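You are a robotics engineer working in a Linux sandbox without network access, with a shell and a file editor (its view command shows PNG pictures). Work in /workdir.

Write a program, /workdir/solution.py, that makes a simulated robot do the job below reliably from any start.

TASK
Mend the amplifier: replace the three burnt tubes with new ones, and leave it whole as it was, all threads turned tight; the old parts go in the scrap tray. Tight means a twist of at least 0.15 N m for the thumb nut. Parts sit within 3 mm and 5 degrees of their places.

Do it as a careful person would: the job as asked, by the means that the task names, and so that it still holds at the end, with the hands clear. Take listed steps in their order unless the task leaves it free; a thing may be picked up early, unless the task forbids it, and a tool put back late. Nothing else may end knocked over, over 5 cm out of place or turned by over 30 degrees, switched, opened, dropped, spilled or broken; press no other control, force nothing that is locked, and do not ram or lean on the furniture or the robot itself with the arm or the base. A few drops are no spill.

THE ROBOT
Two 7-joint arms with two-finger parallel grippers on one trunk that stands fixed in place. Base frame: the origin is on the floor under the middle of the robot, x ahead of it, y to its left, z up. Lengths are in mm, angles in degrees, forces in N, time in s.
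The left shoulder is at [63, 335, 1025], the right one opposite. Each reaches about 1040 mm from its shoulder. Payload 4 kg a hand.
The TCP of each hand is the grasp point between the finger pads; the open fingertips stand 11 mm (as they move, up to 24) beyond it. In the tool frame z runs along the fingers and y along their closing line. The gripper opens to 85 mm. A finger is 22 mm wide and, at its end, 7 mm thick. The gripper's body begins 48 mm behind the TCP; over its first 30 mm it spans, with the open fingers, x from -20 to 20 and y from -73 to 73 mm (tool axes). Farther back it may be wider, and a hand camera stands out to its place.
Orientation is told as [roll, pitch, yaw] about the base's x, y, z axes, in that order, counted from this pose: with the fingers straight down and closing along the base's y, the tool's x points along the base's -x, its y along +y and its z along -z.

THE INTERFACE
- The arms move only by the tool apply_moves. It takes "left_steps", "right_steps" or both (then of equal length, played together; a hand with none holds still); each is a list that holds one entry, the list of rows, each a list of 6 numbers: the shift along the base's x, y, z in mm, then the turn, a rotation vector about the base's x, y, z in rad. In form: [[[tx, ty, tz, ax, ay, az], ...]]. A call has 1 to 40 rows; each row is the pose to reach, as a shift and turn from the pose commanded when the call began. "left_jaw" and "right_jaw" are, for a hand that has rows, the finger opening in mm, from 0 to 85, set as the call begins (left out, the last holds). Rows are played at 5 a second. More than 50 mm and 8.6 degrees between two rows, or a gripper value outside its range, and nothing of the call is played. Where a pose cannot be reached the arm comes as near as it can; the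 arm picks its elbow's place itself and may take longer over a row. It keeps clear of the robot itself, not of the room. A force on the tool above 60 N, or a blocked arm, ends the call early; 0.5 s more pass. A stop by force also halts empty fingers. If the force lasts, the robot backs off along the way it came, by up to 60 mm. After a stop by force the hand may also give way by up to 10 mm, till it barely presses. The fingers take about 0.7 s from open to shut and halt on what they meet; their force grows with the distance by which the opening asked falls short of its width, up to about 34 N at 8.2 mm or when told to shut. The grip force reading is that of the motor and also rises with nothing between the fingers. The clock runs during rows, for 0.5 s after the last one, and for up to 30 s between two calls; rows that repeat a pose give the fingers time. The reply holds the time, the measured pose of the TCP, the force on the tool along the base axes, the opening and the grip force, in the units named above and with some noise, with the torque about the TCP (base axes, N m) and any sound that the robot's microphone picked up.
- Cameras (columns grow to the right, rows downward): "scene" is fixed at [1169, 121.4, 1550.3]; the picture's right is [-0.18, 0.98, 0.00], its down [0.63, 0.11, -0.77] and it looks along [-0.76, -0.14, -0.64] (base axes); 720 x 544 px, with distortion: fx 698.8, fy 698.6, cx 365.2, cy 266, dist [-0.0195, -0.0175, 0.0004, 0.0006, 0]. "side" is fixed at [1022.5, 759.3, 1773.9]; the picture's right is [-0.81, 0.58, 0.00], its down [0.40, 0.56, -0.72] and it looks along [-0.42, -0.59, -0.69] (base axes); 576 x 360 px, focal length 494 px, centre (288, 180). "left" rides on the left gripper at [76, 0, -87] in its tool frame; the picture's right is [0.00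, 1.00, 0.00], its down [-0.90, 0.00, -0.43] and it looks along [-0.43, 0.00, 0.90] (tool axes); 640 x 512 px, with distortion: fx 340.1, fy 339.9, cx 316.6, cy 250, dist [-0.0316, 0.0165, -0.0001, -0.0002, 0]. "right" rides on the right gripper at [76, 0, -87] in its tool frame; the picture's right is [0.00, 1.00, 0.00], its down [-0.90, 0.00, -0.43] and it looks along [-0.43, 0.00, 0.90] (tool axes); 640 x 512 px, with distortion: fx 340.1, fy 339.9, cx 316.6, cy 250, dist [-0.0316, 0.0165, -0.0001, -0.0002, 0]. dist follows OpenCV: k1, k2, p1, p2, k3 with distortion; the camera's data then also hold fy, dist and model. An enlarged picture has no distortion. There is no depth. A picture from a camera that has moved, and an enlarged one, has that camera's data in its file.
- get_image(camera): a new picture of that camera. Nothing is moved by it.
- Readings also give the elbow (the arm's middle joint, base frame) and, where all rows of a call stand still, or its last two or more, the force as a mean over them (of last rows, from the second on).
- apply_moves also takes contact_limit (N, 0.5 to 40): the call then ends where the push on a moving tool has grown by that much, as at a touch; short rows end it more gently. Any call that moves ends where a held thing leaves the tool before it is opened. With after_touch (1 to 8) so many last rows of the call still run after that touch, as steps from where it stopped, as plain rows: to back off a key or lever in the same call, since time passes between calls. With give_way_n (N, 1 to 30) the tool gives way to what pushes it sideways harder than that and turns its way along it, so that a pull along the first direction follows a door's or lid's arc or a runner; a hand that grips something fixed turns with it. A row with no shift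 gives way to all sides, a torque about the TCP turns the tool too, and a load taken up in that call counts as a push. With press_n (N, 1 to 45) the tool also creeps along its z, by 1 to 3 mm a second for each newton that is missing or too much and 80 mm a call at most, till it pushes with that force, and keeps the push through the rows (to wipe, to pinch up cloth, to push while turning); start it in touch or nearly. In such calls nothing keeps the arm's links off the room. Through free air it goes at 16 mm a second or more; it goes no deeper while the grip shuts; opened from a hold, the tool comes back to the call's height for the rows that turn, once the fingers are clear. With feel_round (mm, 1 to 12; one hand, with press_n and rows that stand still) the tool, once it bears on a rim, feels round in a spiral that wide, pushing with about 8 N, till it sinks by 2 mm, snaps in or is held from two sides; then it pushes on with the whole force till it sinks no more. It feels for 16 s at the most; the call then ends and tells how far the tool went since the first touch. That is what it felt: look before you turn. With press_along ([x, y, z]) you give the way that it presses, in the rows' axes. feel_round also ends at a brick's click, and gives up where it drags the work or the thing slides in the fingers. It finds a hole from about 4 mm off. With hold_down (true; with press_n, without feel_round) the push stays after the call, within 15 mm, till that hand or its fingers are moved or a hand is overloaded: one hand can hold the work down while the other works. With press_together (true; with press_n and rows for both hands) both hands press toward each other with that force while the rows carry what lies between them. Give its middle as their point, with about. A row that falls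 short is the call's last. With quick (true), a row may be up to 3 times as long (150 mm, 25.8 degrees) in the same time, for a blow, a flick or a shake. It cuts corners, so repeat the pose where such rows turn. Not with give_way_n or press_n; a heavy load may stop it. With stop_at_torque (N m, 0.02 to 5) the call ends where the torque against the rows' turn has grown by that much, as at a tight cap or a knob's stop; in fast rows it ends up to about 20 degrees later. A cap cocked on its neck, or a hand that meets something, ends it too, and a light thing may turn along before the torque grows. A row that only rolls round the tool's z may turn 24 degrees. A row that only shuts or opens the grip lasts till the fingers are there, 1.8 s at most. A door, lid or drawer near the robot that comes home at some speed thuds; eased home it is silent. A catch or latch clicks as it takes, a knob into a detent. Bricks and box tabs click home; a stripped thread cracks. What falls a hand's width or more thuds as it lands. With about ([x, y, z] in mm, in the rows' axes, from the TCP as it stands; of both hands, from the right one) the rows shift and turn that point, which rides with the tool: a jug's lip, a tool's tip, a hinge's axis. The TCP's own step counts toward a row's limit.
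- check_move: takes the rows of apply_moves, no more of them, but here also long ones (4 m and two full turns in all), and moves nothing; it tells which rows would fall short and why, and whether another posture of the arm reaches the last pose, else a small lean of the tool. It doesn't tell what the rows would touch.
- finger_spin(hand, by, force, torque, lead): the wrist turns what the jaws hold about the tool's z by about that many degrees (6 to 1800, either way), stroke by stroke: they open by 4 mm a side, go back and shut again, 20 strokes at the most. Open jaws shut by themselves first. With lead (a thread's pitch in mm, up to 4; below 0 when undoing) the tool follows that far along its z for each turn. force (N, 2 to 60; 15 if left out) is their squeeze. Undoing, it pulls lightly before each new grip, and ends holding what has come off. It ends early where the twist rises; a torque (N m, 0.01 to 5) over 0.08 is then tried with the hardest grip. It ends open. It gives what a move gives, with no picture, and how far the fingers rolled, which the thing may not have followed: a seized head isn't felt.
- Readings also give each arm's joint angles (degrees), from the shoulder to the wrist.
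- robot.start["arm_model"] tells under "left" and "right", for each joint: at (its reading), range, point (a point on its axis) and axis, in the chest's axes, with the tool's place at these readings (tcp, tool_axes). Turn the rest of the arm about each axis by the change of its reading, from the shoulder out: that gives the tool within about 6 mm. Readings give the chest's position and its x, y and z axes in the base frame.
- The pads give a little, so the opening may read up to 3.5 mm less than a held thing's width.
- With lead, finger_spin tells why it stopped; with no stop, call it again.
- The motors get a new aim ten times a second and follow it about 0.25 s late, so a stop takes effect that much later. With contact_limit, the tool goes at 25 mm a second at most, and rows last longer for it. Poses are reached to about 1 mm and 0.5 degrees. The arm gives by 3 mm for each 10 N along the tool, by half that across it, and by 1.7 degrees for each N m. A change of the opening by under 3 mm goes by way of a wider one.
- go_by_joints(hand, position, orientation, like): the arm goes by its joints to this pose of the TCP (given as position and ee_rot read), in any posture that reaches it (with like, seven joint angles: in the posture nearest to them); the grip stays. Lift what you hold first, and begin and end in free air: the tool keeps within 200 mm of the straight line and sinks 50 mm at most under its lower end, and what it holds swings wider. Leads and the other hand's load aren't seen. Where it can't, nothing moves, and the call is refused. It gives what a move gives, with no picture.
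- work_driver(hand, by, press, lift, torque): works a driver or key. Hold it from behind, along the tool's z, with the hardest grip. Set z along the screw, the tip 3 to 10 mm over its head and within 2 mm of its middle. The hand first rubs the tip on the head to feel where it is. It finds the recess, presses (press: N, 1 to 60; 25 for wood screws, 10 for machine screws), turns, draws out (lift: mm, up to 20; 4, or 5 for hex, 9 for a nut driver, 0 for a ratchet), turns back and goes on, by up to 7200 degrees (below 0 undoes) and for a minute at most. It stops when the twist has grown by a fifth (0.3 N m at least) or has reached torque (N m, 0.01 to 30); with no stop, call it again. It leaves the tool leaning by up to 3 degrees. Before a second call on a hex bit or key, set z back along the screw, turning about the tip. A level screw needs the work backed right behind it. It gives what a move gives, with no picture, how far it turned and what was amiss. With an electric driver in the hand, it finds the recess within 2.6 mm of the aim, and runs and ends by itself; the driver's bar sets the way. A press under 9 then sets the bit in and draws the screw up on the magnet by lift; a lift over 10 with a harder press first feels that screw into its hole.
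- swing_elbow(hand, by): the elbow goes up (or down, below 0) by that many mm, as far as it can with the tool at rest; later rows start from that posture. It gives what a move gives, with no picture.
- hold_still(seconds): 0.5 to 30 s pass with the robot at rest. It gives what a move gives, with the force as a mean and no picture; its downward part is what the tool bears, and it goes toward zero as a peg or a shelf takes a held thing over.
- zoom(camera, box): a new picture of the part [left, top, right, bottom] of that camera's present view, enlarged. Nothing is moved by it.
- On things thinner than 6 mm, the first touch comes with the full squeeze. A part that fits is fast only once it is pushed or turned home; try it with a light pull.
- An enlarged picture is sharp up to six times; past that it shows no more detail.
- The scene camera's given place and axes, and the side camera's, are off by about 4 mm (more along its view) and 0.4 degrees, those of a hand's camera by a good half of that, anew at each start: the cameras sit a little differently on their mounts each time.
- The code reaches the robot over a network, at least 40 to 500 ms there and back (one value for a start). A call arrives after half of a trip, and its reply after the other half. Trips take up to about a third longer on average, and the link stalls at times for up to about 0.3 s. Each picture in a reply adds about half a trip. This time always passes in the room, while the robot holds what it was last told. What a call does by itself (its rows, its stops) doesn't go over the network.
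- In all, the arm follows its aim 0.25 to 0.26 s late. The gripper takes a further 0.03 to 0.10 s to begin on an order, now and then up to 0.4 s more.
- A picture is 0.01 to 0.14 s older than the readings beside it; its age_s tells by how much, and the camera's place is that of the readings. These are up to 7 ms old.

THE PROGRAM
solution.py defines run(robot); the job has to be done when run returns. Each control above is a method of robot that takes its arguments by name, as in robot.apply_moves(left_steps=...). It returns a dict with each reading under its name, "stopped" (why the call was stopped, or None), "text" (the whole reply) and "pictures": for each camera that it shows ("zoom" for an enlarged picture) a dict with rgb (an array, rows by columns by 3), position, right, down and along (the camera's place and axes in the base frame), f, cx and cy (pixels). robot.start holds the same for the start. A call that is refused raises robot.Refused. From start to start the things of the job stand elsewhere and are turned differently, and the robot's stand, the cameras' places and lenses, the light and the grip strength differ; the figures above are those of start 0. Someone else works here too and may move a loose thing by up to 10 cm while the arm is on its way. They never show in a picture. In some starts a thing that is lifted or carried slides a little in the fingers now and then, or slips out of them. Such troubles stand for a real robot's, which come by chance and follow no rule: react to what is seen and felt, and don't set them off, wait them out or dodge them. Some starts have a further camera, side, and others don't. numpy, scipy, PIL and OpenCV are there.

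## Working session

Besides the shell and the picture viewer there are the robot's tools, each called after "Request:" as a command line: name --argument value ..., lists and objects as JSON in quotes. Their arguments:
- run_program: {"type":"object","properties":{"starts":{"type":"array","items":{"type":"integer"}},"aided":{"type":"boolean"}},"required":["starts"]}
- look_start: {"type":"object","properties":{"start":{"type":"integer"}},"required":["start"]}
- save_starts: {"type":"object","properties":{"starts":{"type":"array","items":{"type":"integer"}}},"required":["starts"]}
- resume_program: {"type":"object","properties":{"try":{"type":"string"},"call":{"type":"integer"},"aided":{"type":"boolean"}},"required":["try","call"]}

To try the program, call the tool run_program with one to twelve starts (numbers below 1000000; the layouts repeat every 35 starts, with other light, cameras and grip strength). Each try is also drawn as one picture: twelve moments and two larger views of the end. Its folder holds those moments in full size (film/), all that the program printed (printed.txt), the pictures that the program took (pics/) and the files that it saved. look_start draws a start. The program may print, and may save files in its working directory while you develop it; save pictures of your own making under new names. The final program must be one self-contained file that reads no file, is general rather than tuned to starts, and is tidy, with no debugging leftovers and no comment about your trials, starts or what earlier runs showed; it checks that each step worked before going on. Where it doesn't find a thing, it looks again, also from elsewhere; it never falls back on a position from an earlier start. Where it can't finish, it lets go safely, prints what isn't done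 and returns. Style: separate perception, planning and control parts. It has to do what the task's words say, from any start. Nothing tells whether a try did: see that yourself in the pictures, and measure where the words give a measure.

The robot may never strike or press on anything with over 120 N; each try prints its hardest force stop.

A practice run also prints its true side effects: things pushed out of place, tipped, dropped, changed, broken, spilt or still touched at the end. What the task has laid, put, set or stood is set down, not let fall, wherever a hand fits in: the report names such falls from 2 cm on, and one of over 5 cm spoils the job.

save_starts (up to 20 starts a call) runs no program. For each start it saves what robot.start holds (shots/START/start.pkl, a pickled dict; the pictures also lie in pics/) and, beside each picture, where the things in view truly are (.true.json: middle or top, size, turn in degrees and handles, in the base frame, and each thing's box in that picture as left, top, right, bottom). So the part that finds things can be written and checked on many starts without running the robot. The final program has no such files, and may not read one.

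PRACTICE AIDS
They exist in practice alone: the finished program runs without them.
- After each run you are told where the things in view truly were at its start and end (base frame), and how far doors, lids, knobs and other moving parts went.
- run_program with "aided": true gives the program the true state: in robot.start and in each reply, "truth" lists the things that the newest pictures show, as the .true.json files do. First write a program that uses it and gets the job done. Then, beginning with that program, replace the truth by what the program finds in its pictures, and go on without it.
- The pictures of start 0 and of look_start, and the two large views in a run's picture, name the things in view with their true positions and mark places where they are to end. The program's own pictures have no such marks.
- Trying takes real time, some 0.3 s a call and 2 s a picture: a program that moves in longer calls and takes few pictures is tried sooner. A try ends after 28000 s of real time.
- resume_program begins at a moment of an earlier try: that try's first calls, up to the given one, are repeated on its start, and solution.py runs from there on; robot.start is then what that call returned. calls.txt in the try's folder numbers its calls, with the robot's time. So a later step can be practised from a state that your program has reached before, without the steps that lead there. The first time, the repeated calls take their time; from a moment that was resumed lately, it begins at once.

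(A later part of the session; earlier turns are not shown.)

```bash
cd /workdir && cat src/10_shapes.py src/22_search.py
```

```text
# ======================================================================================
# Shapes of the parts
# ======================================================================================
# An edge is a row of seven numbers: a point, the edge's direction there, and a weight.

def line(a, b, weight=1.0, spacing=2.0):
    a, b = np.array(a, float), np.array(b, float)
    count = max(2, int(np.linalg.norm(b - a) / spacing))
    points = a + (b - a) * ((np.arange(count) + 0.5) / count)[:, None]
    return np.column_stack([points, np.tile(np.r_[unit(b - a), weight], (count, 1))])


def ring(radius, z, centre=(0.0, 0.0), weight=1.0, spacing=1.5):
    t = np.linspace(0, 2 * np.pi, max(12, int(2 * np.pi * radius / spacing)), endpoint=False)
    return np.column_stack([centre[0] + radius * np.cos(t), centre[1] + radius * np.sin(t), z + 0 * t,
                            -np.sin(t), np.cos(t), 0 * t, weight + 0 * t])


def frame(x0, x1, y0, y1, z, corner=0.0, weight=1.0, spacing=2.0):
    """The four sides of a level rectangle, without its corners."""
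    return np.vstack([line([x, y0 + corner, z], [x, y1 - corner, z], weight, spacing) for x in (x0, x1)]
                     + [line([x0 + corner, y, z], [x1 - corner, y, z], weight, spacing) for y in (y0, y1)])


def rounded_frame(x, y, z, corner, spacing):
    """A level rectangle about the origin, with round corners."""
    arcs = ring(corner, z)
    arcs[:, :2] += np.sign(arcs[:, :2] + 1e-9) * [x - corner, y - corner]
    return np.vstack([frame(-x, x, -y, y, z, corner, spacing=spacing), arcs])


NO_EDGES = np.zeros((0, 7))


def within(points, low, high):
    x, y, z = points[..., 0], points[..., 1], points[..., 2]
    return (x > low[0]) & (x < high[0]) & (y > low[1]) & (y < high[1]) & (z > low[2]) & (z < high[2])


def crossing(points, rays, low, high):
    """How far along each ray it enters and leaves a box. The first millimetre of a ray does not count."""
    rays = np.where(np.abs(rays) < 1e-9, 1e-9, rays)
    a, b = (low - points) / rays, (high - points) / rays
    return np.maximum(np.minimum(a, b).max(axis=1), 1.0), np.maximum(a, b).min(axis=1)


class Box:
    """A box; one with a weight shows its rounded upper and upright edges against what lies behind it."""

    def __init__(self, x, y, z, weight=0.0, rounding=0.0):
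        self.low, self.high = np.sort(np.array([x, y, z], float)).T
        self.weight, self.rounding, self.opaque = weight, rounding, True

    def shifted(self, shift):
        return Box(*zip(self.low + shift, self.high + shift), self.weight, self.rounding)

    def blocks(self, points, rays):
        inset = 0.3 + 0.3 * self.rounding
        enter, leave = crossing(points, rays, self.low + inset, self.high - inset)
        return leave > enter

    def distance(self, points):
        over = np.maximum(self.low - points, points - self.high)
        return np.linalg.norm(np.maximum(over, 0), axis=-1) + np.minimum(over.max(axis=-1), 0)

    def silhouette(self, eye):
        if not self.weight:
            return NO_EDGES
        middle, half = (self.low + self.high) / 2, (self.high - self.low) / 2 - self.rounding
        found = []
        for way in np.array([way for way in itertools.product((-1, 0, 1), (-1, 0, 1), (0, 1)) if np.abs(way).sum() == 2]):
            edge = line(*(middle + half * np.where(way == 0, end, way) for end in (-1, 1)), self.weight, 3.0)
            normals = unit(np.cross(edge[:, 3:6], eye - edge[:, :3]))
            normals *= np.sign(normals @ way)[:, None]
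            edge[:, :3] += self.rounding * normals
            found.append(edge[(normals * way >= 0).all(axis=1)])
        return np.vstack(found)

    def corners(self):
        return np.array(np.meshgrid(*zip(self.low, self.high))).reshape(3, -1).T

    def skin(self, spacing):
        """Points all over the surface."""
        ticks = [np.linspace(a, b, int(np.ceil((b - a) / spacing)) + 1) for a, b in zip(self.low, self.high)]
        points = np.array(np.meshgrid(*ticks)).reshape(3, -1).T
        return points[self.distance(points) > -1e-6]


class Turned:
    """A convex body of revolution about an upright axis; its profile lists (z, radius) from below."""

    def __init__(self, profile, centre=(0.0, 0.0), weight=0.0, opaque=True):
        self.heights, self.radii = np.array(profile, float).T
        self.centre, self.weight, self.opaque = np.array(centre, float), weight, opaque
        self.low, self.high = (np.r_[self.centre + side * self.radii.max(), self.heights[end]] for side, end in ((-1, 0), (1, -1)))

    def shifted(self, shift):
        return Turned(np.column_stack([self.heights + shift[2], self.radii]), self.centre + shift[:2], self.weight, self.opaque)

    def blocks(self, points, rays):
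        enter, leave = crossing(points, rays, self.low + 0.35, self.high - 0.35)
        hit = leave > enter
        if hit.any():
            along = np.linspace(enter[hit], leave[hit], 7)[..., None]
            hit[hit] = (self.distance(points[hit] + along * rays[hit]) < -0.3).any(axis=0)
        return hit

    def distance(self, points):
        z = points[..., 2]
        side = np.hypot(points[..., 0] - self.centre[0], points[..., 1] - self.centre[1])
        side = side - np.interp(z, self.heights, self.radii)
        end = np.maximum(self.heights[0] - z, z - self.heights[-1])
        return np.hypot(np.maximum(side, 0), np.maximum(end, 0)) + np.minimum(np.maximum(side, end), 0)

    def silhouette(self, eye):
        """Where the sight lines from the eye graze the side."""
        if not self.weight:
            return NO_EDGES
        z = np.arange(self.heights[0] + 0.5, self.heights[-1] - 0.25, 1.0)
        r = np.interp(z, self.heights, self.radii)
        slope = (np.interp(z + 0.25, self.heights, self.radii) - np.interp(z - 0.25, self.heights, self.radii)) / 0.5
        offset = eye[:2] - self.centre
        cosine = (r + slope * (eye[2] - z)) / max(np.hypot(*offset), 1e-6)
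        z, r, slope, cosine = (np.tile(v[np.abs(cosine) < 1], 2) for v in (z, r, slope, cosine))
        turn = np.arctan2(offset[1], offset[0]) + np.arccos(cosine) * np.repeat([1, -1], len(z) // 2)
        points = np.column_stack([self.centre[0] + r * np.cos(turn), self.centre[1] + r * np.sin(turn), z])
        normals = np.column_stack([np.cos(turn), np.sin(turn), -slope])
        sight = unit(points - eye)
        weights = self.weight * np.sqrt(1 - sight[:, 2] ** 2) / 1.5
        return np.column_stack([points, unit(np.cross(normals, sight)), weights])

    def skin(self, spacing):
        levels = np.linspace(self.heights[0], self.heights[-1], int(np.ceil(np.ptp(self.heights) / spacing)) + 1)
        rings = [(np.interp(z, self.heights, self.radii), z) for z in levels]
        rings += [(r, z) for z, full in zip(self.heights[[0, -1]], self.radii[[0, -1]])
                  for r in np.arange(full - spacing, 0, -spacing)]
        return np.vstack([ring(r, z, self.centre, spacing=spacing)[:, :3] for r, z in rings])


class Shape:
    """A thing in its own axes: solids, and the edges that are drawn on it."""

    def __init__(self, name, solids, edges, round_about_z=False):
        self.name, self.solids, self.edges, self.round = name, solids, np.vstack(edges), round_about_z
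        self.kind, self.plans, self.skins = None, {}, {}
        self.low, self.high = np.min([s.low for s in solids], axis=0), np.max([s.high for s in solids], axis=0)
        self.middle = (self.low + self.high) / 2
        self.extent = np.linalg.norm(self.skin(12.0) - self.middle, axis=1).max()

    def distance(self, points, limit, opaque_only=False):
        """Distance of points from the surface, as far as the limit."""
        distances = np.full(points.shape[:-1], float(limit))
        near = within(points, self.low - limit, self.high + limit)
        if near.any():
            points, found = points[near], distances[near]
            low, high = points.min(axis=0) - limit, points.max(axis=0) + limit
            for solid in self.solids:
                if (solid.opaque or not opaque_only) and (solid.low < high).all() and (solid.high > low).all():
                    close = within(points, solid.low - limit, solid.high + limit)
                    if close.any():
                        found[close] = np.minimum(found[close], solid.distance(points[close]))
            distances[near] = found
        return distances

    def skin(self, spacing):
        if spacing not in self.skins:
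            self.skins[spacing] = np.vstack([solid.skin(spacing) for solid in self.solids])
        return self.skins[spacing]

    def hides(self, points, eye):
        """Which of the points this shape hides from the eye."""
        rays = unit(eye - points)
        return np.any([solid.blocks(points, rays) for solid in self.solids if solid.opaque], axis=0)

    def outline(self, eye):
        edges = np.vstack([self.edges] + [solid.silhouette(eye) for solid in self.solids])
        return edges[~self.hides(edges[:, :3], eye)]

    def plan(self, rest):
        """The edges as seen from above, each weighted by the share of slanted views that show it."""
        up = rest.R[2]
        key = tuple(np.round(up, 3))
        if key not in self.plans:
            edges = np.vstack([self.edges] + [solid.silhouette(self.middle + 900 * up) for solid in self.solids])
            eyes = [self.middle + (400 * UP + 180 * heading(yaw)) @ rest.R for yaw in range(0, 360, 60)]
            edges[:, 6] *= np.mean([~self.hides(edges[:, :3], eye) for eye in eyes], axis=0)
            self.plans[key] = edges[edges[:, 6] > 0]
        return self.plans[key]


@functools.lru_cache(maxsize=None)
def assembly(base, parts):
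    """One shape made of a base and of parts on it, each given as its shape and its shift."""
    solids = [solid.shifted(np.array(shift)) for shape, shift in parts for solid in shape.solids]
    return Shape(base.name, base.solids + solids, [base.edges] + [shape.edges + np.r_[shift, np.zeros(4)] for shape, shift in parts])


FINGER_TIP, WIDEST = 24.0, 85.0


def finger_tip(opening):
    """How far the fingers stand beyond the TCP."""
    return float(np.interp(opening, [35, 50, WIDEST], [FINGER_TIP, 21, 11]))


def gripper(opening):
    """The hand and wrist in the tool's axes, as boxes."""
    half, tip = opening / 2, finger_tip(opening)
    link = float(np.interp(opening, [50, WIDEST], [66, 73]))
    boxes = [Box((-38, 38), (-38, 38), (-140, -82)), Box((-20, 20), (-40, 40), (-82, -49)),
             Box((-54, -30), (-19, 19), (-118, -82)), Box((30, 97), (-14, 14), (-116, -81)),
             Box((-50, 82), (-50, 50), (-230, -135))]
    for side in (-1, 1):
        boxes += [Box((-11, 11), (side * half, side * (half + 7)), (tip - 38, tip)),
                  Box((-7.5, 7.5), (side * (half + 7), side * (half + 13)), (tip - 38, tip - 6)),
                  Box((-14, 14), (side * max(half - 4, 0), side * (half + 30)), (tip - 56, tip - 38)),
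                  Box((-19.5, 19.5), (side * min(half, 18), side * link), (-82, tip - 56))]
    return boxes


CHASSIS_LEVEL, SEAT_LEVEL, TRANSFORMER_LEVEL, GUARD_LEVEL = 50.0, 52.5, 97.5, 144.0
PREAMP_SOCKETS, POWER_SOCKET, RECTIFIER_SOCKET = (-82.0, -40.0), 36.0, 82.0
POSTS = ((-115, 152), (0, 160), (115, 152))

GUARD = Shape("guard", [Box((-26, 26), (-128, 128), (-3, 0)), Box((-26, -24), (-128, 128), (-11, -3)),
                        Box((24, 26), (-128, 128), (-11, -3))],
              [frame(-26, 26, -128, 128, 0, 2, 0.5, 3.0)]
              + [ring(8.75, 0, (0, side * u)) for u in (36, 60, 84) for side in (-1, 1)])

NUT = Shape("thumb nut", [Turned([(0, 8.2), (4.3, 8.2)], weight=1.0), Turned([(4.3, 11.85), (13.1, 11.85)], weight=1.0),
                          Turned([(13.1, 11.85), (14, 10.8)])],
            [ring(r, z, weight=w, spacing=1.0)
             for r, z, w in ((3.3, 14, 1.0), (10.8, 14, 0.8), (11.85, 13.1, 0.8), (11.85, 4.3, 0.6), (8.2, 0, 0.8), (3.3, 0, 1.0))], True)

TRAY_FLOOR = 4.0
TRAY = Shape("scrap tray", [Box((-75, 75), (-85, 85), (0, TRAY_FLOOR))]
             + [Box((side * 71, side * 75), (-85, 85), (0, 30)) for side in (-1, 1)]
             + [Box((-75, 75), (side * 81, side * 85), (0, 30)) for side in (-1, 1)],
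             [rounded_frame(73.5, 83.5, 29.8, 10, 3.0)])


def socket(centre, level, large):
    """The solid and the two rims of a tube socket that stands on this level."""
    top, outer, inner = (level + 12.7, 17.0, 9.75) if large else (level + 8.8, 12.25, 7.0)
    return Turned([(level, outer), (top, outer)], centre), np.vstack([ring(outer, top, centre), ring(inner, top, centre)])


def holder_shape():
    solids, rims = zip(*[socket((10, u), 13.6, u >= 0) for u in (-58, 0, 58)])
    return Shape("tube holder", [Box((-37.5, 37.5), (-85, 85), (0, 14)), *solids],
                 [*rims, frame(-35, -16.5, -83.5, 83.5, 14.2, spacing=3.0)])


def amplifier_shape():
    """The origin lies on the bench under the stud; x runs to the back and y along the row of tubes."""
    solids, edges = map(list, zip(*[socket((0, u), CHASSIS_LEVEL, u > 0) for u in (*PREAMP_SOCKETS, POWER_SOCKET, RECTIFIER_SOCKET)]))
    solids += [Box((-41, 100.5), (-123, 123), (0, CHASSIS_LEVEL), 0.7, 1.5), Box((-56, -40), (-104, -76), (10, 40))]
    edges += [line([-40.5, -120, CHASSIS_LEVEL + 0.3], [-40.5, 120, CHASSIS_LEVEL + 0.3], 0.7, 3.0)]
    for u, top in POSTS:
        solids += [Turned([(CHASSIS_LEVEL, 5), (140, 5)], (0, u), 0.3), Turned([(140, 3), (top - 1, 3), (top, 2)], (0, u), 1.0)]
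    for side in (-1, 1):
        solids += [Box((-43, 102), (side * 123, side * 135), (0, 51.5)),
                   Box((49, 95), (side * 52, side * 118), (CHASSIS_LEVEL, TRANSFORMER_LEVEL), 1.0, 3.5)]
        edges += [line([-38, side * u, 51], [97, side * u, 51], 0.6, 3.0) for u in (123, 134.6)]
        edges += [line([55, side * 52.3, 53], [89, side * 52.3, 53], 0.7, 3.0)]
    return Shape("amplifier", solids, edges)


HOLDER, AMPLIFIER = holder_shape(), amplifier_shape()


class TubeKind:
    """One type of tube, new and burnt. Heights count from the tips of the pins; pairs are (z, radius)."""

    def __init__(self, name, pins, base, mica, anode, cap):
        self.name, self.length, self.radius = name, cap[-1][0], cap[0][1]
        glass = [(base[-1][0], self.radius), cap[0]] if base else [(pins[0], self.radius - 1.1), (pins[0] + 1.5, self.radius), cap[0]]
        common = [Turned([(0, pins[1]), pins], opaque=False), Turned(cap, weight=1.0)]
        common += [Turned(base, weight=1.0)] if base else []
        rims = [(base[0], 0.3), (base[1], 0.7)] if base else [(glass[0], 0.5)]
        rims += [(cap[0], 0.7)]
        inside = [Turned([(mica[0] - 0.7, mica[1]), mica]), Turned([(mica[0], anode), (cap[0][0], anode)], weight=0.6)]
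        self.new = self._shape("new", common + inside + [Turned(glass, weight=0.3, opaque=False)],
                               rims + [(mica, 1.0), ((mica[0] + 0.6, anode), 0.5), (cap[-2], 1.0)])
        self.burnt = self._shape("burnt", common + [Turned(glass, weight=1.0)], rims + [(cap[-2], 0.3)])

    def _shape(self, state, solids, rims):
        shape = Shape(f"{state} {self.name}", solids, [ring(r, z, weight=w, spacing=1.0) for (z, r), w in rims], True)
        shape.kind = self
        return shape


RECTIFIER = TubeKind("rectifier tube", (9.0, 9.0), [(10.5, 15.9), (26.8, 16.0)], (31.6, 12.25), 8.2,
                     [(62.0, 14.3), (70.0, 14.2), (74.7, 11.5), (78.3, 3.0)])
POWER = TubeKind("power tube", (9.0, 9.0), [(10.5, 14.9), (26.5, 15.0)], (31.5, 11.5), 7.7,
                 [(58.1, 13.5), (66.0, 13.3), (70.8, 10.8), (74.3, 3.0)])
PREAMP, SOUND_PREAMP = (TubeKind(name, (6.6, 6.0), [], (12.0, 8.8), 5.8, [(37.0, 10.4), (45.0, 10.3), (49.5, 8.2), (52.3, 2.0)])
                        for name in ("preamp tube", "second preamp tube"))
KINDS = (RECTIFIER, POWER, PREAMP)


class Floorplan:
    """The pictures laid onto level planes. An edge adds up over the views at its true height alone."""

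    CELL, LEVEL_STEP, COARSE = 2.0, 4.0, 4

    def __init__(self, views, low, high, others=()):
        self.views, self.others, self.low = views, others, np.array(low[:2], float)
        self.size = (np.ceil((np.array(high[:2]) - self.low) / self.CELL / self.COARSE) * self.COARSE).astype(int)
        self.fields, self.shown, self.soft = {}, {}, {}

    def lattice(self, z, every):
        ticks = [self.low[i] + self.CELL * (np.arange(0, self.size[i], every) + (every - 1) / 2) for i in (0, 1)]
        x, y = np.meshgrid(*ticks, indexing="ij")
        return np.stack([x, y, z + 0 * x], axis=-1)

    def warp(self, view, z):
        """One view's picture on the plane at height z, and where it is valid."""
        uv = view.project(self.lattice(z, self.COARSE))[0]
        uv = cv2.resize(uv.astype(np.float32), tuple(self.size[::-1]))
        if view not in self.soft:
            blur = max(0.5, 0.45 * self.CELL * view.f[0] / max(view.camera.p[2] - z, 100.0))
            self.soft[view] = cv2.GaussianBlur(view.rgb, (0, 0), blur)
        valid = cv2.remap(view.clear(), uv, None, cv2.INTER_LINEAR) > 0.99
        key = (view, round(z / 30))
        if key not in self.shown:
            points = self.lattice(z, self.COARSE)
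            shown = (unit(view.camera.p - points)[..., 2] > 0.6) & view.sees(points)
            shown[shown] = ~hidden(points[shown], view.camera.p, self.others)
            self.shown[key] = np.kron(shown, np.ones((self.COARSE, self.COARSE), bool))
        return cv2.remap(self.soft[view], uv, None, cv2.INTER_LINEAR).astype(np.float32), valid & self.shown[key]

    def field(self, level):
        if level not in self.fields:
            total, count = np.zeros((*self.size, 2), np.float32), np.zeros(self.size, np.float32)
            for view in self.views:
                image, valid = self.warp(view, level * self.LEVEL_STEP)
                valid = cv2.erode(valid.astype(np.float32), np.ones((3, 3)))
                gy, gx = (cv2.Scharr(image, cv2.CV_32F, *order, scale=1 / 32) for order in ((1, 0), (0, 1)))
                mean = np.full((1, 3), 1 / 3, np.float32)
                a, b = cv2.transform(gx * gx - gy * gy, mean), cv2.transform(2 * gx * gy, mean)
                gain = valid / (cv2.magnitude(a, b) + (0.04 * (cv2.transform(image, mean) + 50.0)) ** 2)
                total += np.dstack([a * gain, b * gain])
                count += valid
            self.fields[level] = total / (count[..., None] + 0.7)
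        return self.fields[level]

    def showing(self, stuff, level):
        """For each cell of a level, how many views show this stuff there, and what share of them."""
        if (stuff, level) not in self.fields:
            total, count = np.zeros(self.size, np.float32), np.zeros(self.size, np.float32)
            for view in self.views:
                image, valid = self.warp(view, level * self.LEVEL_STEP)
                total += stuff(view.mount, image) * valid
                count += valid
            self.fields[stuff, level] = total, (total + 0.15) / (count + 0.3)
        return self.fields[stuff, level]

    def lumps(self, stuff, low, high, count):
        """The places between two heights at which the views agree on a thumb-sized lump of this stuff."""
        levels = np.arange(round(low / self.LEVEL_STEP), round(high / self.LEVEL_STEP) + 1)
        shares = np.array([self.showing(stuff, level)[1] * np.minimum(self.showing(stuff, level)[0] / 2, 1) for level in levels]) ** 2
        lumpiness = ndimage.gaussian_filter(shares, (1, 2.5, 2.5)) - ndimage.gaussian_filter(shares, (1, 9, 9))
        cells = np.argwhere((lumpiness == ndimage.maximum_filter(lumpiness, (7, 11, 11))) & (lumpiness > 0.15))
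        cells = cells[np.argsort(-lumpiness[tuple(cells.T)])[:count]]
        return [np.r_[self.low + self.CELL * cell[1:], levels[cell[0]] * self.LEVEL_STEP] for cell in cells]

    def standing_out(self, shape, rest):
        """How much more wood there is round the shape than inside it, over each cell."""
        ticks = np.arange(-(shape.extent + 12) // self.CELL, 1) * self.CELL
        x, y = np.meshgrid(*[np.r_[ticks, -ticks[-2::-1]]] * 2, indexing="ij")
        z = rest.point(shape.middle)[2]
        points = rest.local(np.stack([x, y, z + 0 * x], axis=-1))
        core = shape.distance(points, 0.0, opaque_only=True) < -2.5
        halo = np.abs(shape.distance(points, 10.0) - 6) < 3
        return cv2.filter2D(self.showing(Mount.woodiness, round(z / self.LEVEL_STEP))[1], -1, halo / halo.sum() - core / core.sum())

    def score(self, shape, rest):
        """How well the shape's edges are met when it rests like this over each cell."""
        edges = placed(shape.plan(rest), rest)
        edges = edges[np.abs(edges[:, 5]) < 0.7]
        along = unit(edges[:, 3:5])
        doubled = np.column_stack([along[:, 1] ** 2 - along[:, 0] ** 2, -2 * along[:, 0] * along[:, 1]]) * edges[:, 6:]
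        levels = np.round(edges[:, 2] / self.LEVEL_STEP).astype(int)
        cells = np.round(edges[:, :2] / self.CELL).astype(int)
        total = np.zeros(self.size, np.float32)
        for level in np.unique(levels):
            here = levels == level
            radius = np.abs(cells[here]).max()
            kernel = np.zeros((2 * radius + 1, 2 * radius + 1, 2), np.float32)
            np.add.at(kernel, tuple((cells[here] + radius).T), doubled[here])
            for k in (0, 1):
                total += cv2.filter2D(self.field(level)[..., k], -1, kernel[..., k], borderType=cv2.BORDER_CONSTANT)
        return total / edges[:, 6].sum()

    def search(self, shape, rests, count, apart=12.0, on_wood=0.0):
        """The best places for a shape, over all these ways to rest."""
        best, which = np.full(self.size, -1.0), np.zeros(self.size, int)
        for i, rest in enumerate(rests):
            score = self.score(shape, rest) + (on_wood and on_wood * self.standing_out(shape, rest))
            which[score > best] = i
            best = np.maximum(best, score)
        cells = np.argwhere(best == ndimage.maximum_filter(best, int(2 * apart / self.CELL) + 1))
        cells = cells[np.argsort(-best[tuple(cells.T)])[:count]]
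        return [Thing(shape, rests[which[i, j]].shifted([*(self.low + self.CELL * np.array([i, j])), 0]), best[i, j])
                for i, j in cells]


def resting(shape, R, z):
    """The shape turned by R, with its middle over the origin and its lowest point at height z."""
    middle = R @ shape.middle
    return Pose([-middle[0], -middle[1], z - (shape.skin(4.0) @ R.T)[:, 2].min()], R)


def upright(shape, z, yaws=(0.0,)):
    return [resting(shape, yawed(yaw), z) for yaw in yaws]


def lying(shape, z, tilt=90.0, step=15.0):
    first = resting(shape, spin([0, 1, 0], tilt), z)
    return [Pose([0, 0, 0], yawed(yaw)) @ first for yaw in np.arange(0, 360, step)]
```

```bash
cd /workdir && cat src/24_find.py; ls runs/025_start19/film; grep -n "" runs/025_start19/calls.txt | sed -n 100,135p | cut -c1-160
```

```text
def half_turned(thing):
    return Thing(thing.shape, nudged(thing.pose, np.r_[0, 0, 0, 0, 0, np.pi], Pose(thing.middle)))


def best_views(thing, views, others):
    """The few views that show a thing best."""
    views = [view for view in views if view.sees(thing.skin(12.0)).mean() > 0.3]
    if thing.shape.round:
        views = [view for view in views if not hidden(thing.middle[None], view.camera.p, others)[0]]
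    return sorted(views, key=lambda view: np.linalg.norm(view.camera.p - thing.middle) / view.f[0])[:4]


def refine(thing, views, others=()):
    """Fit a thing that rests on something."""
    views = best_views(thing, views, others)
    if 5 < thing.tilt < 175:
        return fit(thing, views, (6, 6, 3, 5, 5, 10), (4, 3, 2, 1.5, 1, 0.8), others=others)
    level = fit(thing, views, (6, 6, 0.5, 0, 0, 6), (4, 2.5, 1.5, 1, 0.8), others=others)
    if thing.shape is not GUARD:
        return level
    hinge = Pose(level.middle, level.pose.R)
    guesses = sweep(level, views, hinge, [(-4, 0, 4), 0, np.arange(-12, 13, 3), (-4, 0, 4), np.arange(-32, 33, 8), 0], others, 3, 1.5)
    return unless_beaten(level, [fit(guess, views, (6, 6, 6, 6, 6, 4), (4, 3, 2, 1.5, 1, 0.8), others=others) for guess in guesses])


def refine_perched(thing, views, others):
    """Fit a part that may stand a little high or askew."""
    guesses = [Thing(thing.shape, thing.pose.raised(z)) for z in (0, 4, 8)]
    return best_of(fit(guess, views, (3, 3, 4, 4, 4, 2), (3, 2, 1.5, 1, 0.7), others=others) for guess in guesses)


def coverage(thing, views):
    """One for a thing that lies inside half of the views or more."""
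    return min(1.0, 2 * np.mean([view.sees(thing.skin(12.0)) for view in views]))


def could_rest(thing, level, others):
    """Whether a thing is clear of the others, and yet is borne by one of them or by the level."""
    skin = thing.skin(12.0)
    return (not any(thing.overlaps(other) for other in others)
            and (skin[:, 2].min() < level + 4 or any(other.distance(skin).min() < 4 for other in others)))


def distinct(things):
    """The things best first, without those that stand in a better one's place."""
    things = sorted(things, key=lambda thing: -thing.support)
    return [thing for i, thing in enumerate(things) if not any(thing.overlaps(better) for better in things[:i])]


def ways_to_rest(shape, levels, thorough):
    """Groups of poses in which a shape may rest on these levels, each with whether the shape then lies."""
    yaws = (0.0,) if shape.round else np.arange(-90, 90, 3.0) if shape is GUARD or shape is TRAY else np.arange(-180, 180, 3.0)
    yield sum((upright(shape, z, yaws) for z in levels), []), False
    for tilt in () if not shape.round else (92, 106, 76) if thorough else (92,):
        yield sum((lying(shape, z, tilt) for z in levels[:None if thorough and tilt == 92 else 1]), []), True


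def find(shape, plan, views, levels, others, thorough=False):
    """Where a shape may be, best first: a coarse search on the plan, then a fit in the views."""
    if shape is NUT:
        return find_nut(plan, views, levels[0], others)
    found = []
    for rests, lies in ways_to_rest(shape, levels, thorough):
        guesses = plan.search(shape, rests, 30 if shape.round else 2, 12.0 if shape.round else 40.0, 0.4 * lies)
        guesses = [guess for guess in guesses if could_rest(guess, levels[0], others)][:12]
        for rank, guess in enumerate(guesses):
            thing = best_of(refine(way, views, others) for way in [guess] + [half_turned(guess)] * lies)
            if rank < 2 or thing.support > LIKELY:
                thing = best_of([thing, confirm(thing, best_views(thing, views, others), others)])
            if thing.support > PLAIN_TO_SEE + 0.1 * thorough and identify(thing, views, others).shape is shape:
                return [thing]
            found.append(thing)
    return [thing for thing in distinct(found)[:4] if thing.support > WORTH_A_LOOK and identify(thing, views, others).shape is shape]


def find_nut(plan, views, level, others):
    """The nut is known by its brass, and tried at such places in all the ways that it can be turned."""
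    turns = [yawed(yaw) @ spin([0, 1, 0], tilt) for tilt, count in ((0, 1), (28, 6), (56, 10), (90, 12), (124, 10), (152, 6), (180, 1))
             for yaw in np.arange(count) * 360 / count]
    ticks, found = np.arange(-4, 4.1, 2), []
    for spot in plan.lumps(Mount.brassiness, level + 4, level + GUARD_LEVEL + 20, 3):
        guesses = [Thing(NUT, Pose(spot - turn @ NUT.middle, turn)) for turn in turns]
        near = best_views(guesses[0], views, others)
        guesses = [sweep(guess, near, Pose(spot), [ticks, ticks, 2 * ticks, 0, 0, 0], others, 1, 1.2)[0] for guess in guesses]
        found.append(best_of(fit(guess, near, (3, 3, 3, 15, 15, 15), (3, 2, 1.5, 1, 0.8, 0.7), others=others) for guess in guesses))
    return [thing for thing in distinct(found) if thing.support > LIKELY]


def identify(tube, views, others):
    """The power and the rectifier tube look alike: gives the one that fits better at this place."""
    if tube.shape.kind not in (POWER, RECTIFIER):
        return tube
    kind = POWER if tube.shape.kind is RECTIFIER else RECTIFIER
    rival = kind.new if tube.shape is tube.shape.kind.new else kind.burnt
    starts = [0.0] if tube.tilt < 5 else [0.0, tube.shape.kind.length - kind.length]
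    return best_of([tube] + [refine(Thing(rival, tube.pose @ Pose([0, 0, z])), views, others) for z in starts])


def confirm(thing, views, others):
    """Fit a thing as one that has at most slid a little on its level."""
    ticks, reaches = np.arange(-7.5, 7.6, 1.5), (2, 1.5, 1, 0.7, 0.6)
    turn = max(1.5, 90 / thing.shape.extent) * (thing.tilt > 5 or not thing.shape.round)
    guesses = sweep(thing, views, Pose(thing.middle), [ticks, ticks, 0, 0, 0, np.unique(turn * np.arange(-2, 3))], others, 2, 0.9)
    return unless_beaten(fit(thing, views, (0.8, 0.8, 0.3, 0, 0, bool(turn) * 30 / thing.shape.extent), reaches, others=others),
                         [fit(guess, views, (4, 4, 0.3, 0, 0, 2 * turn), reaches, others=others) for guess in guesses])


def locate(guard, view):
    """Where the guard appears in one view, from a rough guess."""
    ticks = np.arange(-14, 14.1, 2)
    guesses = sweep(guard, [view], Pose(guard.middle), [ticks, ticks, (-8, -4, 0, 4, 8), 0, 0, (-2, 0, 2)], count=3, blur=1.3)
    return best_of(fit(guess, [view], (10, 10, 10, 0, 0, 5), (3, 2, 1.5, 1, 0.8)) for guess in guesses)


def calibrate(mount, guard, near, far, known):
    """Solve for a camera's place on its hand together with the guard's place on the bench, which may be known well."""
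    mount.error, spread = Pose([0, 0, 0]), 1.0 if known else 10.0
    seen = [(view, found) for view, found in ((view, locate(guard, view)) for view in near) if found.support > PLAIN_TO_SEE]
    if len(seen) < (1 if known else 2):
        return Thing(GUARD, guard.pose)
    slopes = np.vstack([np.hstack([spread * np.eye(3), -view.given.R * MOUNT_SPREAD[:3]]) for view, _ in seen])
    shifts = np.linalg.solve(slopes.T @ slopes + np.eye(6), slopes.T @ np.hstack([found.pose.p - guard.pose.p for _, found in seen]))
    mount.error = Pose(shifts[3:] * MOUNT_SPREAD[:3])
    guard = Thing(GUARD, Pose(guard.pose.p + spread * shifts[:3], seen[0][1].pose.R))
    return fit(guard, near + far, (spread, spread, spread, 0, 0, 3), (2.5, 2.5, 1.5, 1, 1, 0.7, 0.7), mount=mount)


def find_in_hand(load, view, others):
    """A held thing stays as it was taken, unless the picture plainly shows that it has slid or swung between the pads."""
    pinch = view.tool.R[:, 1]
    down = unit(pinch * pinch[2] - UP)
    hinge = Pose(view.tool.point([0, 0, 13]), np.column_stack([np.cross(pinch, down), pinch, down]))
    guesses = sweep(load, [view], hinge, [np.arange(-3, 3.1, 1.5), 0, np.arange(-3, 13.6, 1.5), 0, np.arange(-30, 30.1, 2), 0], others)
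    twist, reaches = 0.4 * (not load.shape.round), (3, 2, 1.3, 0.9, 0.6, 0.5)
    return unless_beaten(fit(load, [view], (0.7, 0.4, 0.7, 0.3, 0.6, twist), reaches, hinge, others),
                         [fit(guess, [view], (1, 0.4, 1.5, 0.6, 2, twist), reaches[1:], hinge, others) for guess in guesses], 0.72)


def cap_brightness(tube, views, others):
    """How bright the top of a tube is. A burnt tube's is white, a sound one's mirrors the dark room."""
    length = tube.shape.kind.length
    points = tube.pose.point(np.vstack([ring(r, length - 1.0, spacing=1.0)[:, :3] for r in (2, 4, 6)]))
    values = [view.colours(points[view.sees(points) & ~hidden(points, view.camera.p, others)]).mean(axis=-1) for view in views]
    return float(np.median(np.concatenate(values))) if sum(map(len, values)) > 10 else np.nan


WORTH_A_LOOK, STILL_THERE, LIKELY, LAST_RESORT, PLAIN_TO_SEE, SURE_FROM_NEAR = 0.14, 0.25, 0.28, 0.32, 0.38, 0.40


class Relief:
    """How high the other things on the bench may be, and where the bench is bare."""

    CLUTTER, UNSEEN = 36.0, 400.0

    def __init__(self, plan, level):
        self.low, self.cell, self.level = plan.low, plan.CELL, level
        self.points = plan.lattice(level, 1)
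        first = round(level / plan.LEVEL_STEP)
        self.heights = np.full(plan.size, self.CLUTTER)
        for step in (7, 4, 2, 0):
            self.heights[ndimage.binary_opening(plan.showing(Mount.woodiness, first + step)[0] > 0.8, iterations=2)] = step * plan.LEVEL_STEP
        self.heights = ndimage.median_filter(self.heights, 3)
        self.free = ndimage.distance_transform_edt(self.heights == 0) * self.cell

    def erase(self, thing):
        """A known thing needs no place in the relief."""
        near = np.linalg.norm(self.points - thing.middle, axis=-1) < thing.shape.extent + 40
        under = np.min([thing.distance(self.points[near] + UP * z) for z in (2, 14, 28)], axis=0) < 7
        self.heights[near] = np.where(under, 0.0, self.heights[near])
        self.free = ndimage.distance_transform_edt(self.heights == 0) * self.cell

    def cells(self, points):
        cells = np.round((points[:, :2] - self.low) / self.cell).astype(int)
        inside = np.clip(cells, 0, np.array(self.heights.shape) - 1)
        return tuple(inside.T), cells - inside

    def top(self, points):
        cells, beyond = self.cells(points)
        return self.level + np.where(beyond[:, 0] > 0, self.UNSEEN, np.where(beyond[:, 0] < 0, 0.0, self.heights[cells]))

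    def bare_around(self, points):
        """How far the bench is bare round all these points."""
        cells, beyond = self.cells(points)
        return 0.0 if beyond.any() else float(self.free[cells].min())


class Scene:
    """What is known of the bench: the things of the job by their shapes, and the relief of the rest."""

    def __init__(self, level):
        self.things, self.relief, self.level = {}, None, level

    def __getitem__(self, shape):
        return self.things[shape]

    def __contains__(self, shape):
        return shape in self.things

    def put(self, thing):
        self.things[thing.shape] = thing
        return thing

    def drop(self, shape):
        self.things.pop(shape, None)

    @contextlib.contextmanager
    def supposing(self, shape, pose):
        """For a while, the scene as it would be with a thing at this pose, or without the thing."""
        things, self.things = self.things, {thing.shape: thing for thing in self.without(shape)}
        if pose:
            self.put(Thing(shape, pose))
        try:
            yield
        finally:
            self.things = things

    def without(self, *shapes):
        return [thing for shape, thing in self.things.items() if shape not in shapes]

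    def riders(self, base):
        """The things that stand on or in the amplifier or the tray."""
        if base not in (AMPLIFIER, TRAY) or base not in self:
            return []
        return [thing for thing in self.without(AMPLIFIER, TRAY, HOLDER) if self.is_on(thing, base)]

    def is_on(self, thing, base):
        place = self[base].pose.local(thing.middle)
        return bool(np.all(place[:2] > base.low[:2] + 4) and np.all(place[:2] < base.high[:2] - 4)
                    and (base is TRAY or place[2] > CHASSIS_LEVEL))

    def looks_of(self, shape):
        """The shape by which a thing is known again, and the parts that go into it: those seated on the amplifier."""
        if shape is not AMPLIFIER:
            return shape, []
        poses = {rider.shape: self[shape].pose.inverse() @ rider.pose for rider in self.riders(shape)}
        parts = {part: tuple(np.round(pose.p, 1)) for part, pose in poses.items() if np.hypot(pose.p[0], 50 * pose.axis[0]) < 0.5}
        return assembly(shape, tuple(parts.items())), list(parts)

    def move(self, thing):
        """Note a thing's new pose; what rides on it goes along."""
        for rider in self.riders(thing.shape):
            self.put(Thing(rider.shape, thing.pose @ self[thing.shape].pose.inverse() @ rider.pose, rider.support))
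        return self.put(thing)

    def levels_near(self, point, radius):
        """The heights at which something may rest near this point; the bench comes first."""
        tops = {HOLDER: [14.0], TRAY: [TRAY_FLOOR], AMPLIFIER: [CHASSIS_LEVEL, TRANSFORMER_LEVEL], GUARD: [0.0]}
        return [self.level] + [self[shape].pose.p[2] + z for shape in tops if shape in self for z in tops[shape]
                               if np.linalg.norm((self[shape].middle - point)[:2]) < radius + shape.extent]
00_0s.png
01_36s.png
02_64s.png
03_101s.png
04_136s.png
05_381s.png
06_480s.png
07_673s.png
08_837s.png
09_1153s.png
10_1354s.png
11_1583s.png
100:100 368.6 s check_move
101:101 370.9 s apply_moves
102:102 371.2 s zoom
103:103 375.6 s apply_moves
104:104 376.8 s apply_moves
105:105 377.9 s apply_moves
106:106 379.0 s apply_moves
107:107 381.5 s apply_moves
108:108 382.8 s hold_still
109:109 384.1 s apply_moves
110:110 386.2 s apply_moves
111:111 386.7 s check_move
112:112 391.0 s apply_moves
113:113 391.2 s get_image
114:114 395.0 s apply_moves
115:115 396.1 s apply_moves
116:116 397.3 s apply_moves
117:117 398.4 s apply_moves
118:118 400.0 s apply_moves
119:119 402.7 s apply_moves
120:120 403.0 s check_move
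121:121 405.4 s apply_moves
122:122 405.6 s get_image
123:123 406.2 s get_image
124:124 408.5 s apply_moves
125:125 409.8 s apply_moves
126:126 411.0 s apply_moves
127:127 412.1 s apply_moves
128:128 414.8 s apply_moves
129:129 416.0 s hold_still
130:130 417.4 s apply_moves
131:131 419.5 s apply_moves
132:132 419.8 s check_move
133:133 423.2 s apply_moves
134:134 423.4 s zoom
135:135 423.8 s check_move
```

View /workdir/runs/025_start19/pics/006_right.png

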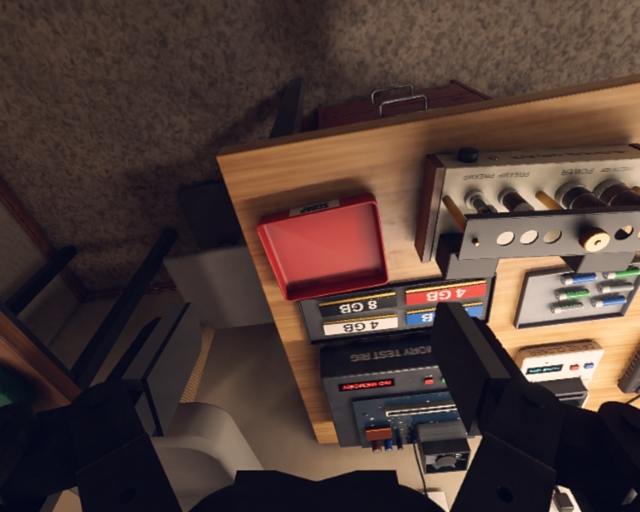

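```bash
cd /workdir && cat dev/lab.py; cat dev/trace.py; cat build.sh; grep -n "def woodiness" -B14 -A24 src/20_view.py
```

```text
import sys,glob,time,os
sys.path.insert(0,'/workdir/dev')
from util import loadlog,sheet,save
for f in sorted(glob.glob('/workdir/src/*.py')):
    exec(compile(open(f).read(),f,'exec'))
np.set_printoptions(precision=2,suppress=True,linewidth=170)
def views_of(L,mounts,*tags,hand=None):
    o=[]
    for p in L:
        if p['tag'] in tags and hand in (None,p['hand']):
            v=View(p,mounts[p['hand']],p['opening']); v.pic=p; o.append(v)
    return o
def truth(pics,name,size=None,near=None):
    for p in pics:
        for t in p['truth'] or []:
            if t['name']==name and (size is None or t['size'][0]==size) and (near is None or near(t)): return t
def draw(view,things,zoom=1,crop=None,others=()):
    im=view.rgb.copy(); im=(255*(im/255.)**0.7).astype(np.uint8)
    im[view.clear()==0]=(im[view.clear()==0]*0.8+[0,0,40]).astype(np.uint8)
    im=cv2.resize(im,None,fx=zoom,fy=zoom,interpolation=cv2.INTER_CUBIC); al=[]
    for t in things:
        e=placed(t.outline(view,others),t.pose)
        if not len(e): continue
        tr=view.trace(e,1)[2]
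        uv=(view.project(e[:,:3])[0]+0.5)*zoom-0.5; al.append(uv)
        for (u,v),q in zip(uv,tr): cv2.circle(im,(int(round(u)),int(round(v))),1 if zoom>1 else 0,(0,255,0) if q>0.3 else (255,0,255),-1)
    if crop and al:
        al=np.vstack(al); c=(al.min(0)+al.max(0))/2; h=max(np.ptp(al,axis=0).max()*crop/2,20)
        im=cv2.getRectSubPix(im,(int(2*h),int(2*h)),tuple(map(float,c)))
    return im
RUNS=sorted(glob.glob('/workdir/runs/012_*')+glob.glob('/workdir/runs/013_*'))
import pickle
def calibrated(d):
    C=pickle.load(open('/workdir/dev/cal.pkl','rb'))[d]; M={}
    for h,(p,R) in C[0].items(): M[h]=Mount(); M[h].error=Pose(p,R)
    return loadlog(d),M,Pose(C[1]*[1,1,0]+[0,0,800],C[2])
def mean_ortho(items,xr,yr,res,plane):
    X,Y=np.meshgrid(np.arange(*xr,res),np.arange(*yr,res)); P=plane(X,Y); S=0;N=1e-3
    for v,pose in items:
        w=pose.point(P); m=v.sees(w)[...,None]; c=v.colours(w); S=S+c*m; N=N+m; v.release()
    return np.clip(255*(S/N/255)**0.7,0,255).astype(np.uint8)
from util import grid
KIND={32:RECTIFIER,30:POWER,21:PREAMP}
def rz_map(items,rs,zs,blur=0.15,shape=None,arc=80):
    S=0;N=1e-6
    for v,pose in items:
        eye=pose.local(v.camera.p); t=np.arctan2(eye[1],eye[0])+np.radians(np.linspace(-arc,arc,25))
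        R,Z,T=np.meshgrid(rs,zs,t); P=pose.point(np.stack([R*np.cos(T),R*np.sin(T),Z],-1)); tan=np.stack([-np.sin(T),np.cos(T),0*T],-1)@pose.R.T
        uv,dep=v.project(P); n=unit(v.project(P+0.1*tan)[0]-uv)[...,::-1]*[-1,1]
        f=sample(v.edge_field(blur*v.f[0]/np.median(dep)),uv); d=np.stack([n[...,0]**2-n[...,1]**2,2*n[...,0]*n[...,1]],-1)
        sz=np.linalg.norm(f,axis=-1)+1e-9; q=np.clip((f*d).sum(-1)/sz,0,1)**3*sz/(sz+0.05); m=v.sees(P)
        S=S+(q*m).sum(-1); N=N+m.sum(-1); v.release()
    return S/N
def rz_show(S,rs,zs,k=5,gain=None):
    im=cv2.applyColorMap(np.clip(S*255/(gain or S.max()),0,255).astype(np.uint8),cv2.COLORMAP_INFERNO)[::-1,:,::-1]
    im=cv2.resize(np.ascontiguousarray(im),None,fx=k,fy=k,interpolation=cv2.INTER_CUBIC)
    for r in range(int(np.ceil(rs[0])),int(rs[-1])+1):
        if r%5==0: u=int((r-rs[0])/(rs[1]-rs[0])*k+k/2); cv2.line(im,(u,0),(u,im.shape[0]),(0,110,110)); cv2.putText(im,str(r),(u,25),0,0.4,(0,255,0))
    for z in range(int(np.ceil(zs[0])),int(zs[-1])+1):
        if z%5==0: u=int((zs[-1]-z)/(zs[1]-zs[0])*k+k/2); cv2.line(im,(0,u),(im.shape[1],u),(0,110,110)); cv2.putText(im,str(z),(2,u),0,0.4,(0,255,0))
    return im
def peaks(S,rs,zs,n=10):
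    m=(S==ndimage.maximum_filter(S,7)); i,j=np.nonzero(m); o=np.argsort(-S[i,j])[:n]
    return [(round(float(zs[i[k]]),2),round(float(rs[j[k]]),2),round(float(S[i[k],j[k]]),2)) for k in o]
def standing(L,size):
    t=truth(L,'tube',size,lambda t:t['centre'][2]<870)
    if t is None or t['tilt']>3: return None
    return Pose([t['centre'][0],t['centre'][1],800 if t['foot_top_z'][0]<807 else 814])
def learn(L,M,A):
    X,Y=np.meshgrid(np.arange(470,760,4.),np.arange(A.p[1]-400,A.p[1]+580,4.)); P=np.stack([X,Y,800+0*X],-1)
    for h in M: M[h].learn_wood(np.vstack([v.colours(P)[v.sees(P)] for v in views_of(L,M,'scan','over',hand=h)]))
SHAPES={s.name:s for s in [GUARD,NUT,TRAY,HOLDER,AMPLIFIER,SOUND_PREAMP.new]+[k.new for k in KINDS]+[k.burnt for k in KINDS]}
def unpk(t): return Thing(SHAPES[t[0]],Pose(t[1],t[2]),t[3])
class Run:
    def __init__(s,d):
        s.d=d if d.startswith('/') else '/workdir/runs/'+d
        s.L,m=pickle.load(open(s.d+'/log.pkl','rb')); s.M={}
        for h,(p,R,b,w) in m.items():
            s.M[h]=Mount(); s.M[h].error=Pose(p,R); s.M[h].bias=b; s.M[h].wood=w
    def view(s,i):
        p=dict(s.L[i]); p['rgb']=cv2.imdecode(p['png'],1); v=View(p,s.M[p['hand']],p['opening']); v.pic=p; return v
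    def scene(s,i):
        sc=Scene(s.L[i]['level'])
        for t in s.L[i]['scene']: sc.put(unpk(t))
        return sc
    def load(s,i):
        l=s.L[i]['load']
        return l and Thing(SHAPES[l[0]],s.view(i).tool@Pose(l[1],l[2]))
    def tagged(s,*w): return [i for i,p in enumerate(s.L) if all(x in p['tag'] for x in w)]


# ---------------- development only
import builtins, pickle, time, traceback
np.set_printoptions(precision=1, suppress=True, linewidth=200)
LOG = []; STATE = {"t": 0.0, "truth": [], "repair": None, "where": ""}
def log(*a):
    with open("log.txt", "a") as f: builtins.print(f"{STATE['t']:.0f}", *a, file=f)
def pk(t): return (t.shape.name, t.pose.p.copy(), t.pose.R.copy(), float(t.support))
def true_name(shape):
    if shape.kind: return ("burnt tube" if shape is shape.kind.burnt else "tube"), round(2 * shape.high[0])
    return {"guard": "tube guard", "amplifier": "headphone amplifier"}.get(shape.name, shape.name), None
def err(t):
    name, size = true_name(t.shape)
    c = [u for u in STATE["truth"] if u["name"] == name and (size is None or abs(u["size"][0] - size) < 1.1)]
    if not c: return ""
    u = min(c, key=lambda u: np.linalg.norm(u["centre"] - t.middle))
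    m = t.pose.point([23.5, 0, 80]) if t.shape.name == "amplifier" else t.middle
    return f"ERR{m - u['centre']} tilt{u['tilt']}"
def st(t): return "None" if t is None else f"<{t.shape.name} {t.middle} tilt{t.tilt:.0f} b{bearing(t.pose.axis) if t.tilt > 5 else t.pose.yaw:.1f} s{t.support:.2f} {err(t)}>"
def wrap(owner, name, after=None, before=None):
    old = owner[name] if isinstance(owner, dict) else getattr(owner, name)
    def new(*a, **k):
        if before: before(*a, **k)
        t0 = time.process_time()
        r = old(*a, **k)
        STATE["dt"] = time.process_time() - t0
        if after: after(r, *a, **k)
        return r
    if isinstance(owner, dict): owner[name] = new
    else: setattr(owner, name, new)
def called(r, hand, control, /, **k):
    STATE["t"] = r.get("time_s", STATE["t"])
    if r.get("truth") and r.get("pictures"): STATE["truth"] = [u for u in r["truth"] if "centre" in u]
    extra = [l for l in r["text"].split("\n") if l.startswith(("heard", "fingers rolled", "the left tool went", "the right tool went"))]
    s = r.get("stopped") or ""
    STATE["text"] = r["text"]
    if control == "check_move" and "every row" not in r["text"]: log("  CHECK", r["text"][:260].replace("\n", " "))
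    if control == "go_by_joints": log("  JUMP", hand.name, hand.reading("joint angles"))
    if extra or (s and "changed by as much" not in s): log("  ", control, hand.name, extra, s[:110], hand.pose.p, hand.opening)
    if r.get("pictures") and control in ("zoom", "get_image"):
        pic = dict(next(iter(r["pictures"].values())))
        pic["png"] = cv2.imencode(".png", pic.pop("rgb"))[1]
        stack = [f.name for f in traceback.extract_stack() if f.name not in ("new", "called", "call", "picture", "look", "<listcomp>", "<genexpr>")]
        pic.update(hand=hand.name, opening=hand.opening, truth=r.get("truth"), tag="/".join(stack[-3:]), t=STATE["t"], tool=(hand.pose.p, hand.pose.R),
                   load=hand.load and pk(hand.load), scene=[pk(t) for t in STATE["repair"].scene.things.values()], level=STATE["repair"].scene.level)
        LOG.append(pic)
wrap(Hand, "call", called)
G = globals()
wrap(G, "find", lambda r, shape, *a, **k: log(f" find#{len(LOG)} {STATE['dt']:.0f}s", shape.name, *map(st, r[:3])))
wrap(G, "confirm", lambda r, thing, views, o: traceback.extract_stack()[-3].name == "recheck" and log(f" confirm#{len(LOG) - 1}", st(r), "moved", r.pose.p - thing.pose.p))
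wrap(G, "calibrate", lambda r, mount, g, near, far, known: log(" calibrate", len(near), st(r), mount.error.p, np.degrees(rotvec(mount.error.R)).round(2).tolist()))
wrap(G, "find_in_hand", lambda r, load, view, o: log(f" inhand#{len(LOG) - 1}", st(r), "foot", (r.pose.p - load.pose.p) @ view.tool.R, f"ang{load.pose.gap(r.pose)[1]:.1f}", "prior", err(load)))
wrap(G, "cap_brightness", lambda r, tube, *a: log(" cap", tube.shape.name, r))
wrap(Lookout, "measure", lambda r, self, shape: log(f" measure#{len(LOG)}", st(r), "local", self.scene[AMPLIFIER].pose.local(r.pose.p), f"{r.tilt:.1f}"))
wrap(Planner, "transfer", lambda r, self, arms, thing, holds, goals: log(f" plan {STATE['dt']:.0f}s", thing.shape.name, len(goals), r and (f"arm{r[0].outward:.0f} lean{angle_between(r[1].grip.axis, -UP):.0f} c{r[1].cost:.1f}+{r[2].cost:.1f} jaw{r[2].jaw:.0f} tilt{angle_between(r[2].tool.axis, -UP):.0f}")))
wrap(Handler, "carry", lambda r, self, shape, goals: log(" over", shape.name, r[0].name, r[1].tool.p, f"tilt{angle_between(r[1].tool.axis, -UP):.0f} c{r[1].cost:.1f} jaw{r[1].jaw:.0f} op{r[0].opening}", r[0].reading("joint angles").round()))
wrap(Handler, "approach", lambda r, self, hand, shape, stance: log(" at", shape.name, hand.name, hand.pose.p, hand.reading("joint angles").round()))
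wrap(Handler, "lower", lambda r, self, hand, stance, *a, **k: log(" lowered", hand.pose.p - stance.tool.p))
wrap(Handler, "release", before=lambda self, hand, jaw, pose=None: log(" release", hand.load.shape.name, hand.carried().pose.p - pose.p if pose else "", hand.reading("ft_force")))
wrap(Repair, "plug_in", lambda r, self, hand, stance: log(" plugged", r, hand.pose.p - stance.tool.p))
wrap(Repair, "resists", lambda r, self, hand: log(" resists", r, hand.reading("ft_torque").round(2).tolist()))
wrap(Repair, "attempt", lambda r, self, what, *a: r or log("FAILED", self.undone[-1]), lambda self, what, *a: log("STEP", what))
wrap(Hand, "glide", lambda r, self, *w, **k: r == "the arm fell short" and log("  SHORT", self.name, self.pose.p, w[-1].p, self.pose.gap(w[-1]), self.reading("joint angles"), STATE["text"][:400].replace("\n", " | ")))
def troubled(self, *a):
    Exception.__init__(self, *a); log("TROUBLE", type(self).__name__, *a, [f.name for f in traceback.extract_stack()[-7:-1] if f.name not in ("new", "__init__")])
Trouble.__init__ = troubled
def run(robot):
    repair = STATE["repair"] = Repair(robot)
    t0 = time.process_time()
    try:
        repair.run()
    except Exception:
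        log(traceback.format_exc()); builtins.print("CRASH", traceback.format_exc()[-300:])
    finally:
        log("END cpu", time.process_time() - t0)
        pickle.dump((LOG, {h.name: (h.mount.error.p, h.mount.error.R, h.mount.bias, h.mount.wood) for h in repair.crew.hands}), open("log.pkl", "wb"))
#!/bin/sh
cd /workdir
case "$1" in
dev) cat src/*.py dev/trace.py > solution.py;;
fault) cat src/*.py dev/trace.py dev/faults.py > solution.py;;
scramble) cat src/*.py dev/trace.py dev/scramble.py > solution.py;;
*) cat src/*.py > solution.py;;
esac
python -c "import solution" && wc -l solution.py
31-
32-    def __init__(self):
33-        self.error, self.bias, self.wood = Pose([0, 0, 0]), np.zeros(3), None
34-
35-    def learn_wood(self, colours):
36-        bright, warm, green = tint(colours)
37-        bands = [(np.abs(bright - level) < 10) & (warm > 0.15) for level in range(30, 250, 15)]
38-        self.wood = np.array([[np.median(v[band]) for v in (bright, warm, green)] for band in bands if band.sum() > 30]).T
39-
40-    def against_wood(self, colours):
41-        """Warmth as a share of the wood's, and greenness beyond the wood's, at the same brightness."""
42-        bright, warm, green = tint(colours)
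43-        return warm / np.interp(bright, self.wood[0], self.wood[1]), green - np.interp(bright, self.wood[0], self.wood[2])
44-
45:    def woodiness(self, colours):
46-        warm, green = self.against_wood(colours)
47-        return np.exp(-((warm - 1) / 0.35) ** 4 - (green / 0.035) ** 4).astype(np.float32)
48-
49-    def brassiness(self, colours):
50-        warm, green = self.against_wood(colours)
51-        return ((warm > 0.9) & (green > 0.028)).astype(np.float32)
52-
53-
54-class View:
55-    """A picture of a hand's camera."""
56-
57-    def __init__(self, picture, mount, opening):
58-        self.rgb = np.asarray(picture["rgb"])
59-        self.given = Pose(picture["position"], np.array([picture[k] for k in ("right", "down", "along")], float).T)
60-        self.mount, self.opening = mount, opening
61-        self.f = np.array([picture["f"], picture.get("fy", picture["f"])], float)
62-        self.centre = np.array([picture["cx"], picture["cy"]], float) - 0.5
63-        self.bend = np.array(picture.get("dist", np.zeros(5)), float)
64-        self.cache = {}
65-
66-    @property
67-    def camera(self):
68-        return self.given.shifted(self.mount.bias) @ self.mount.error
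69-
```

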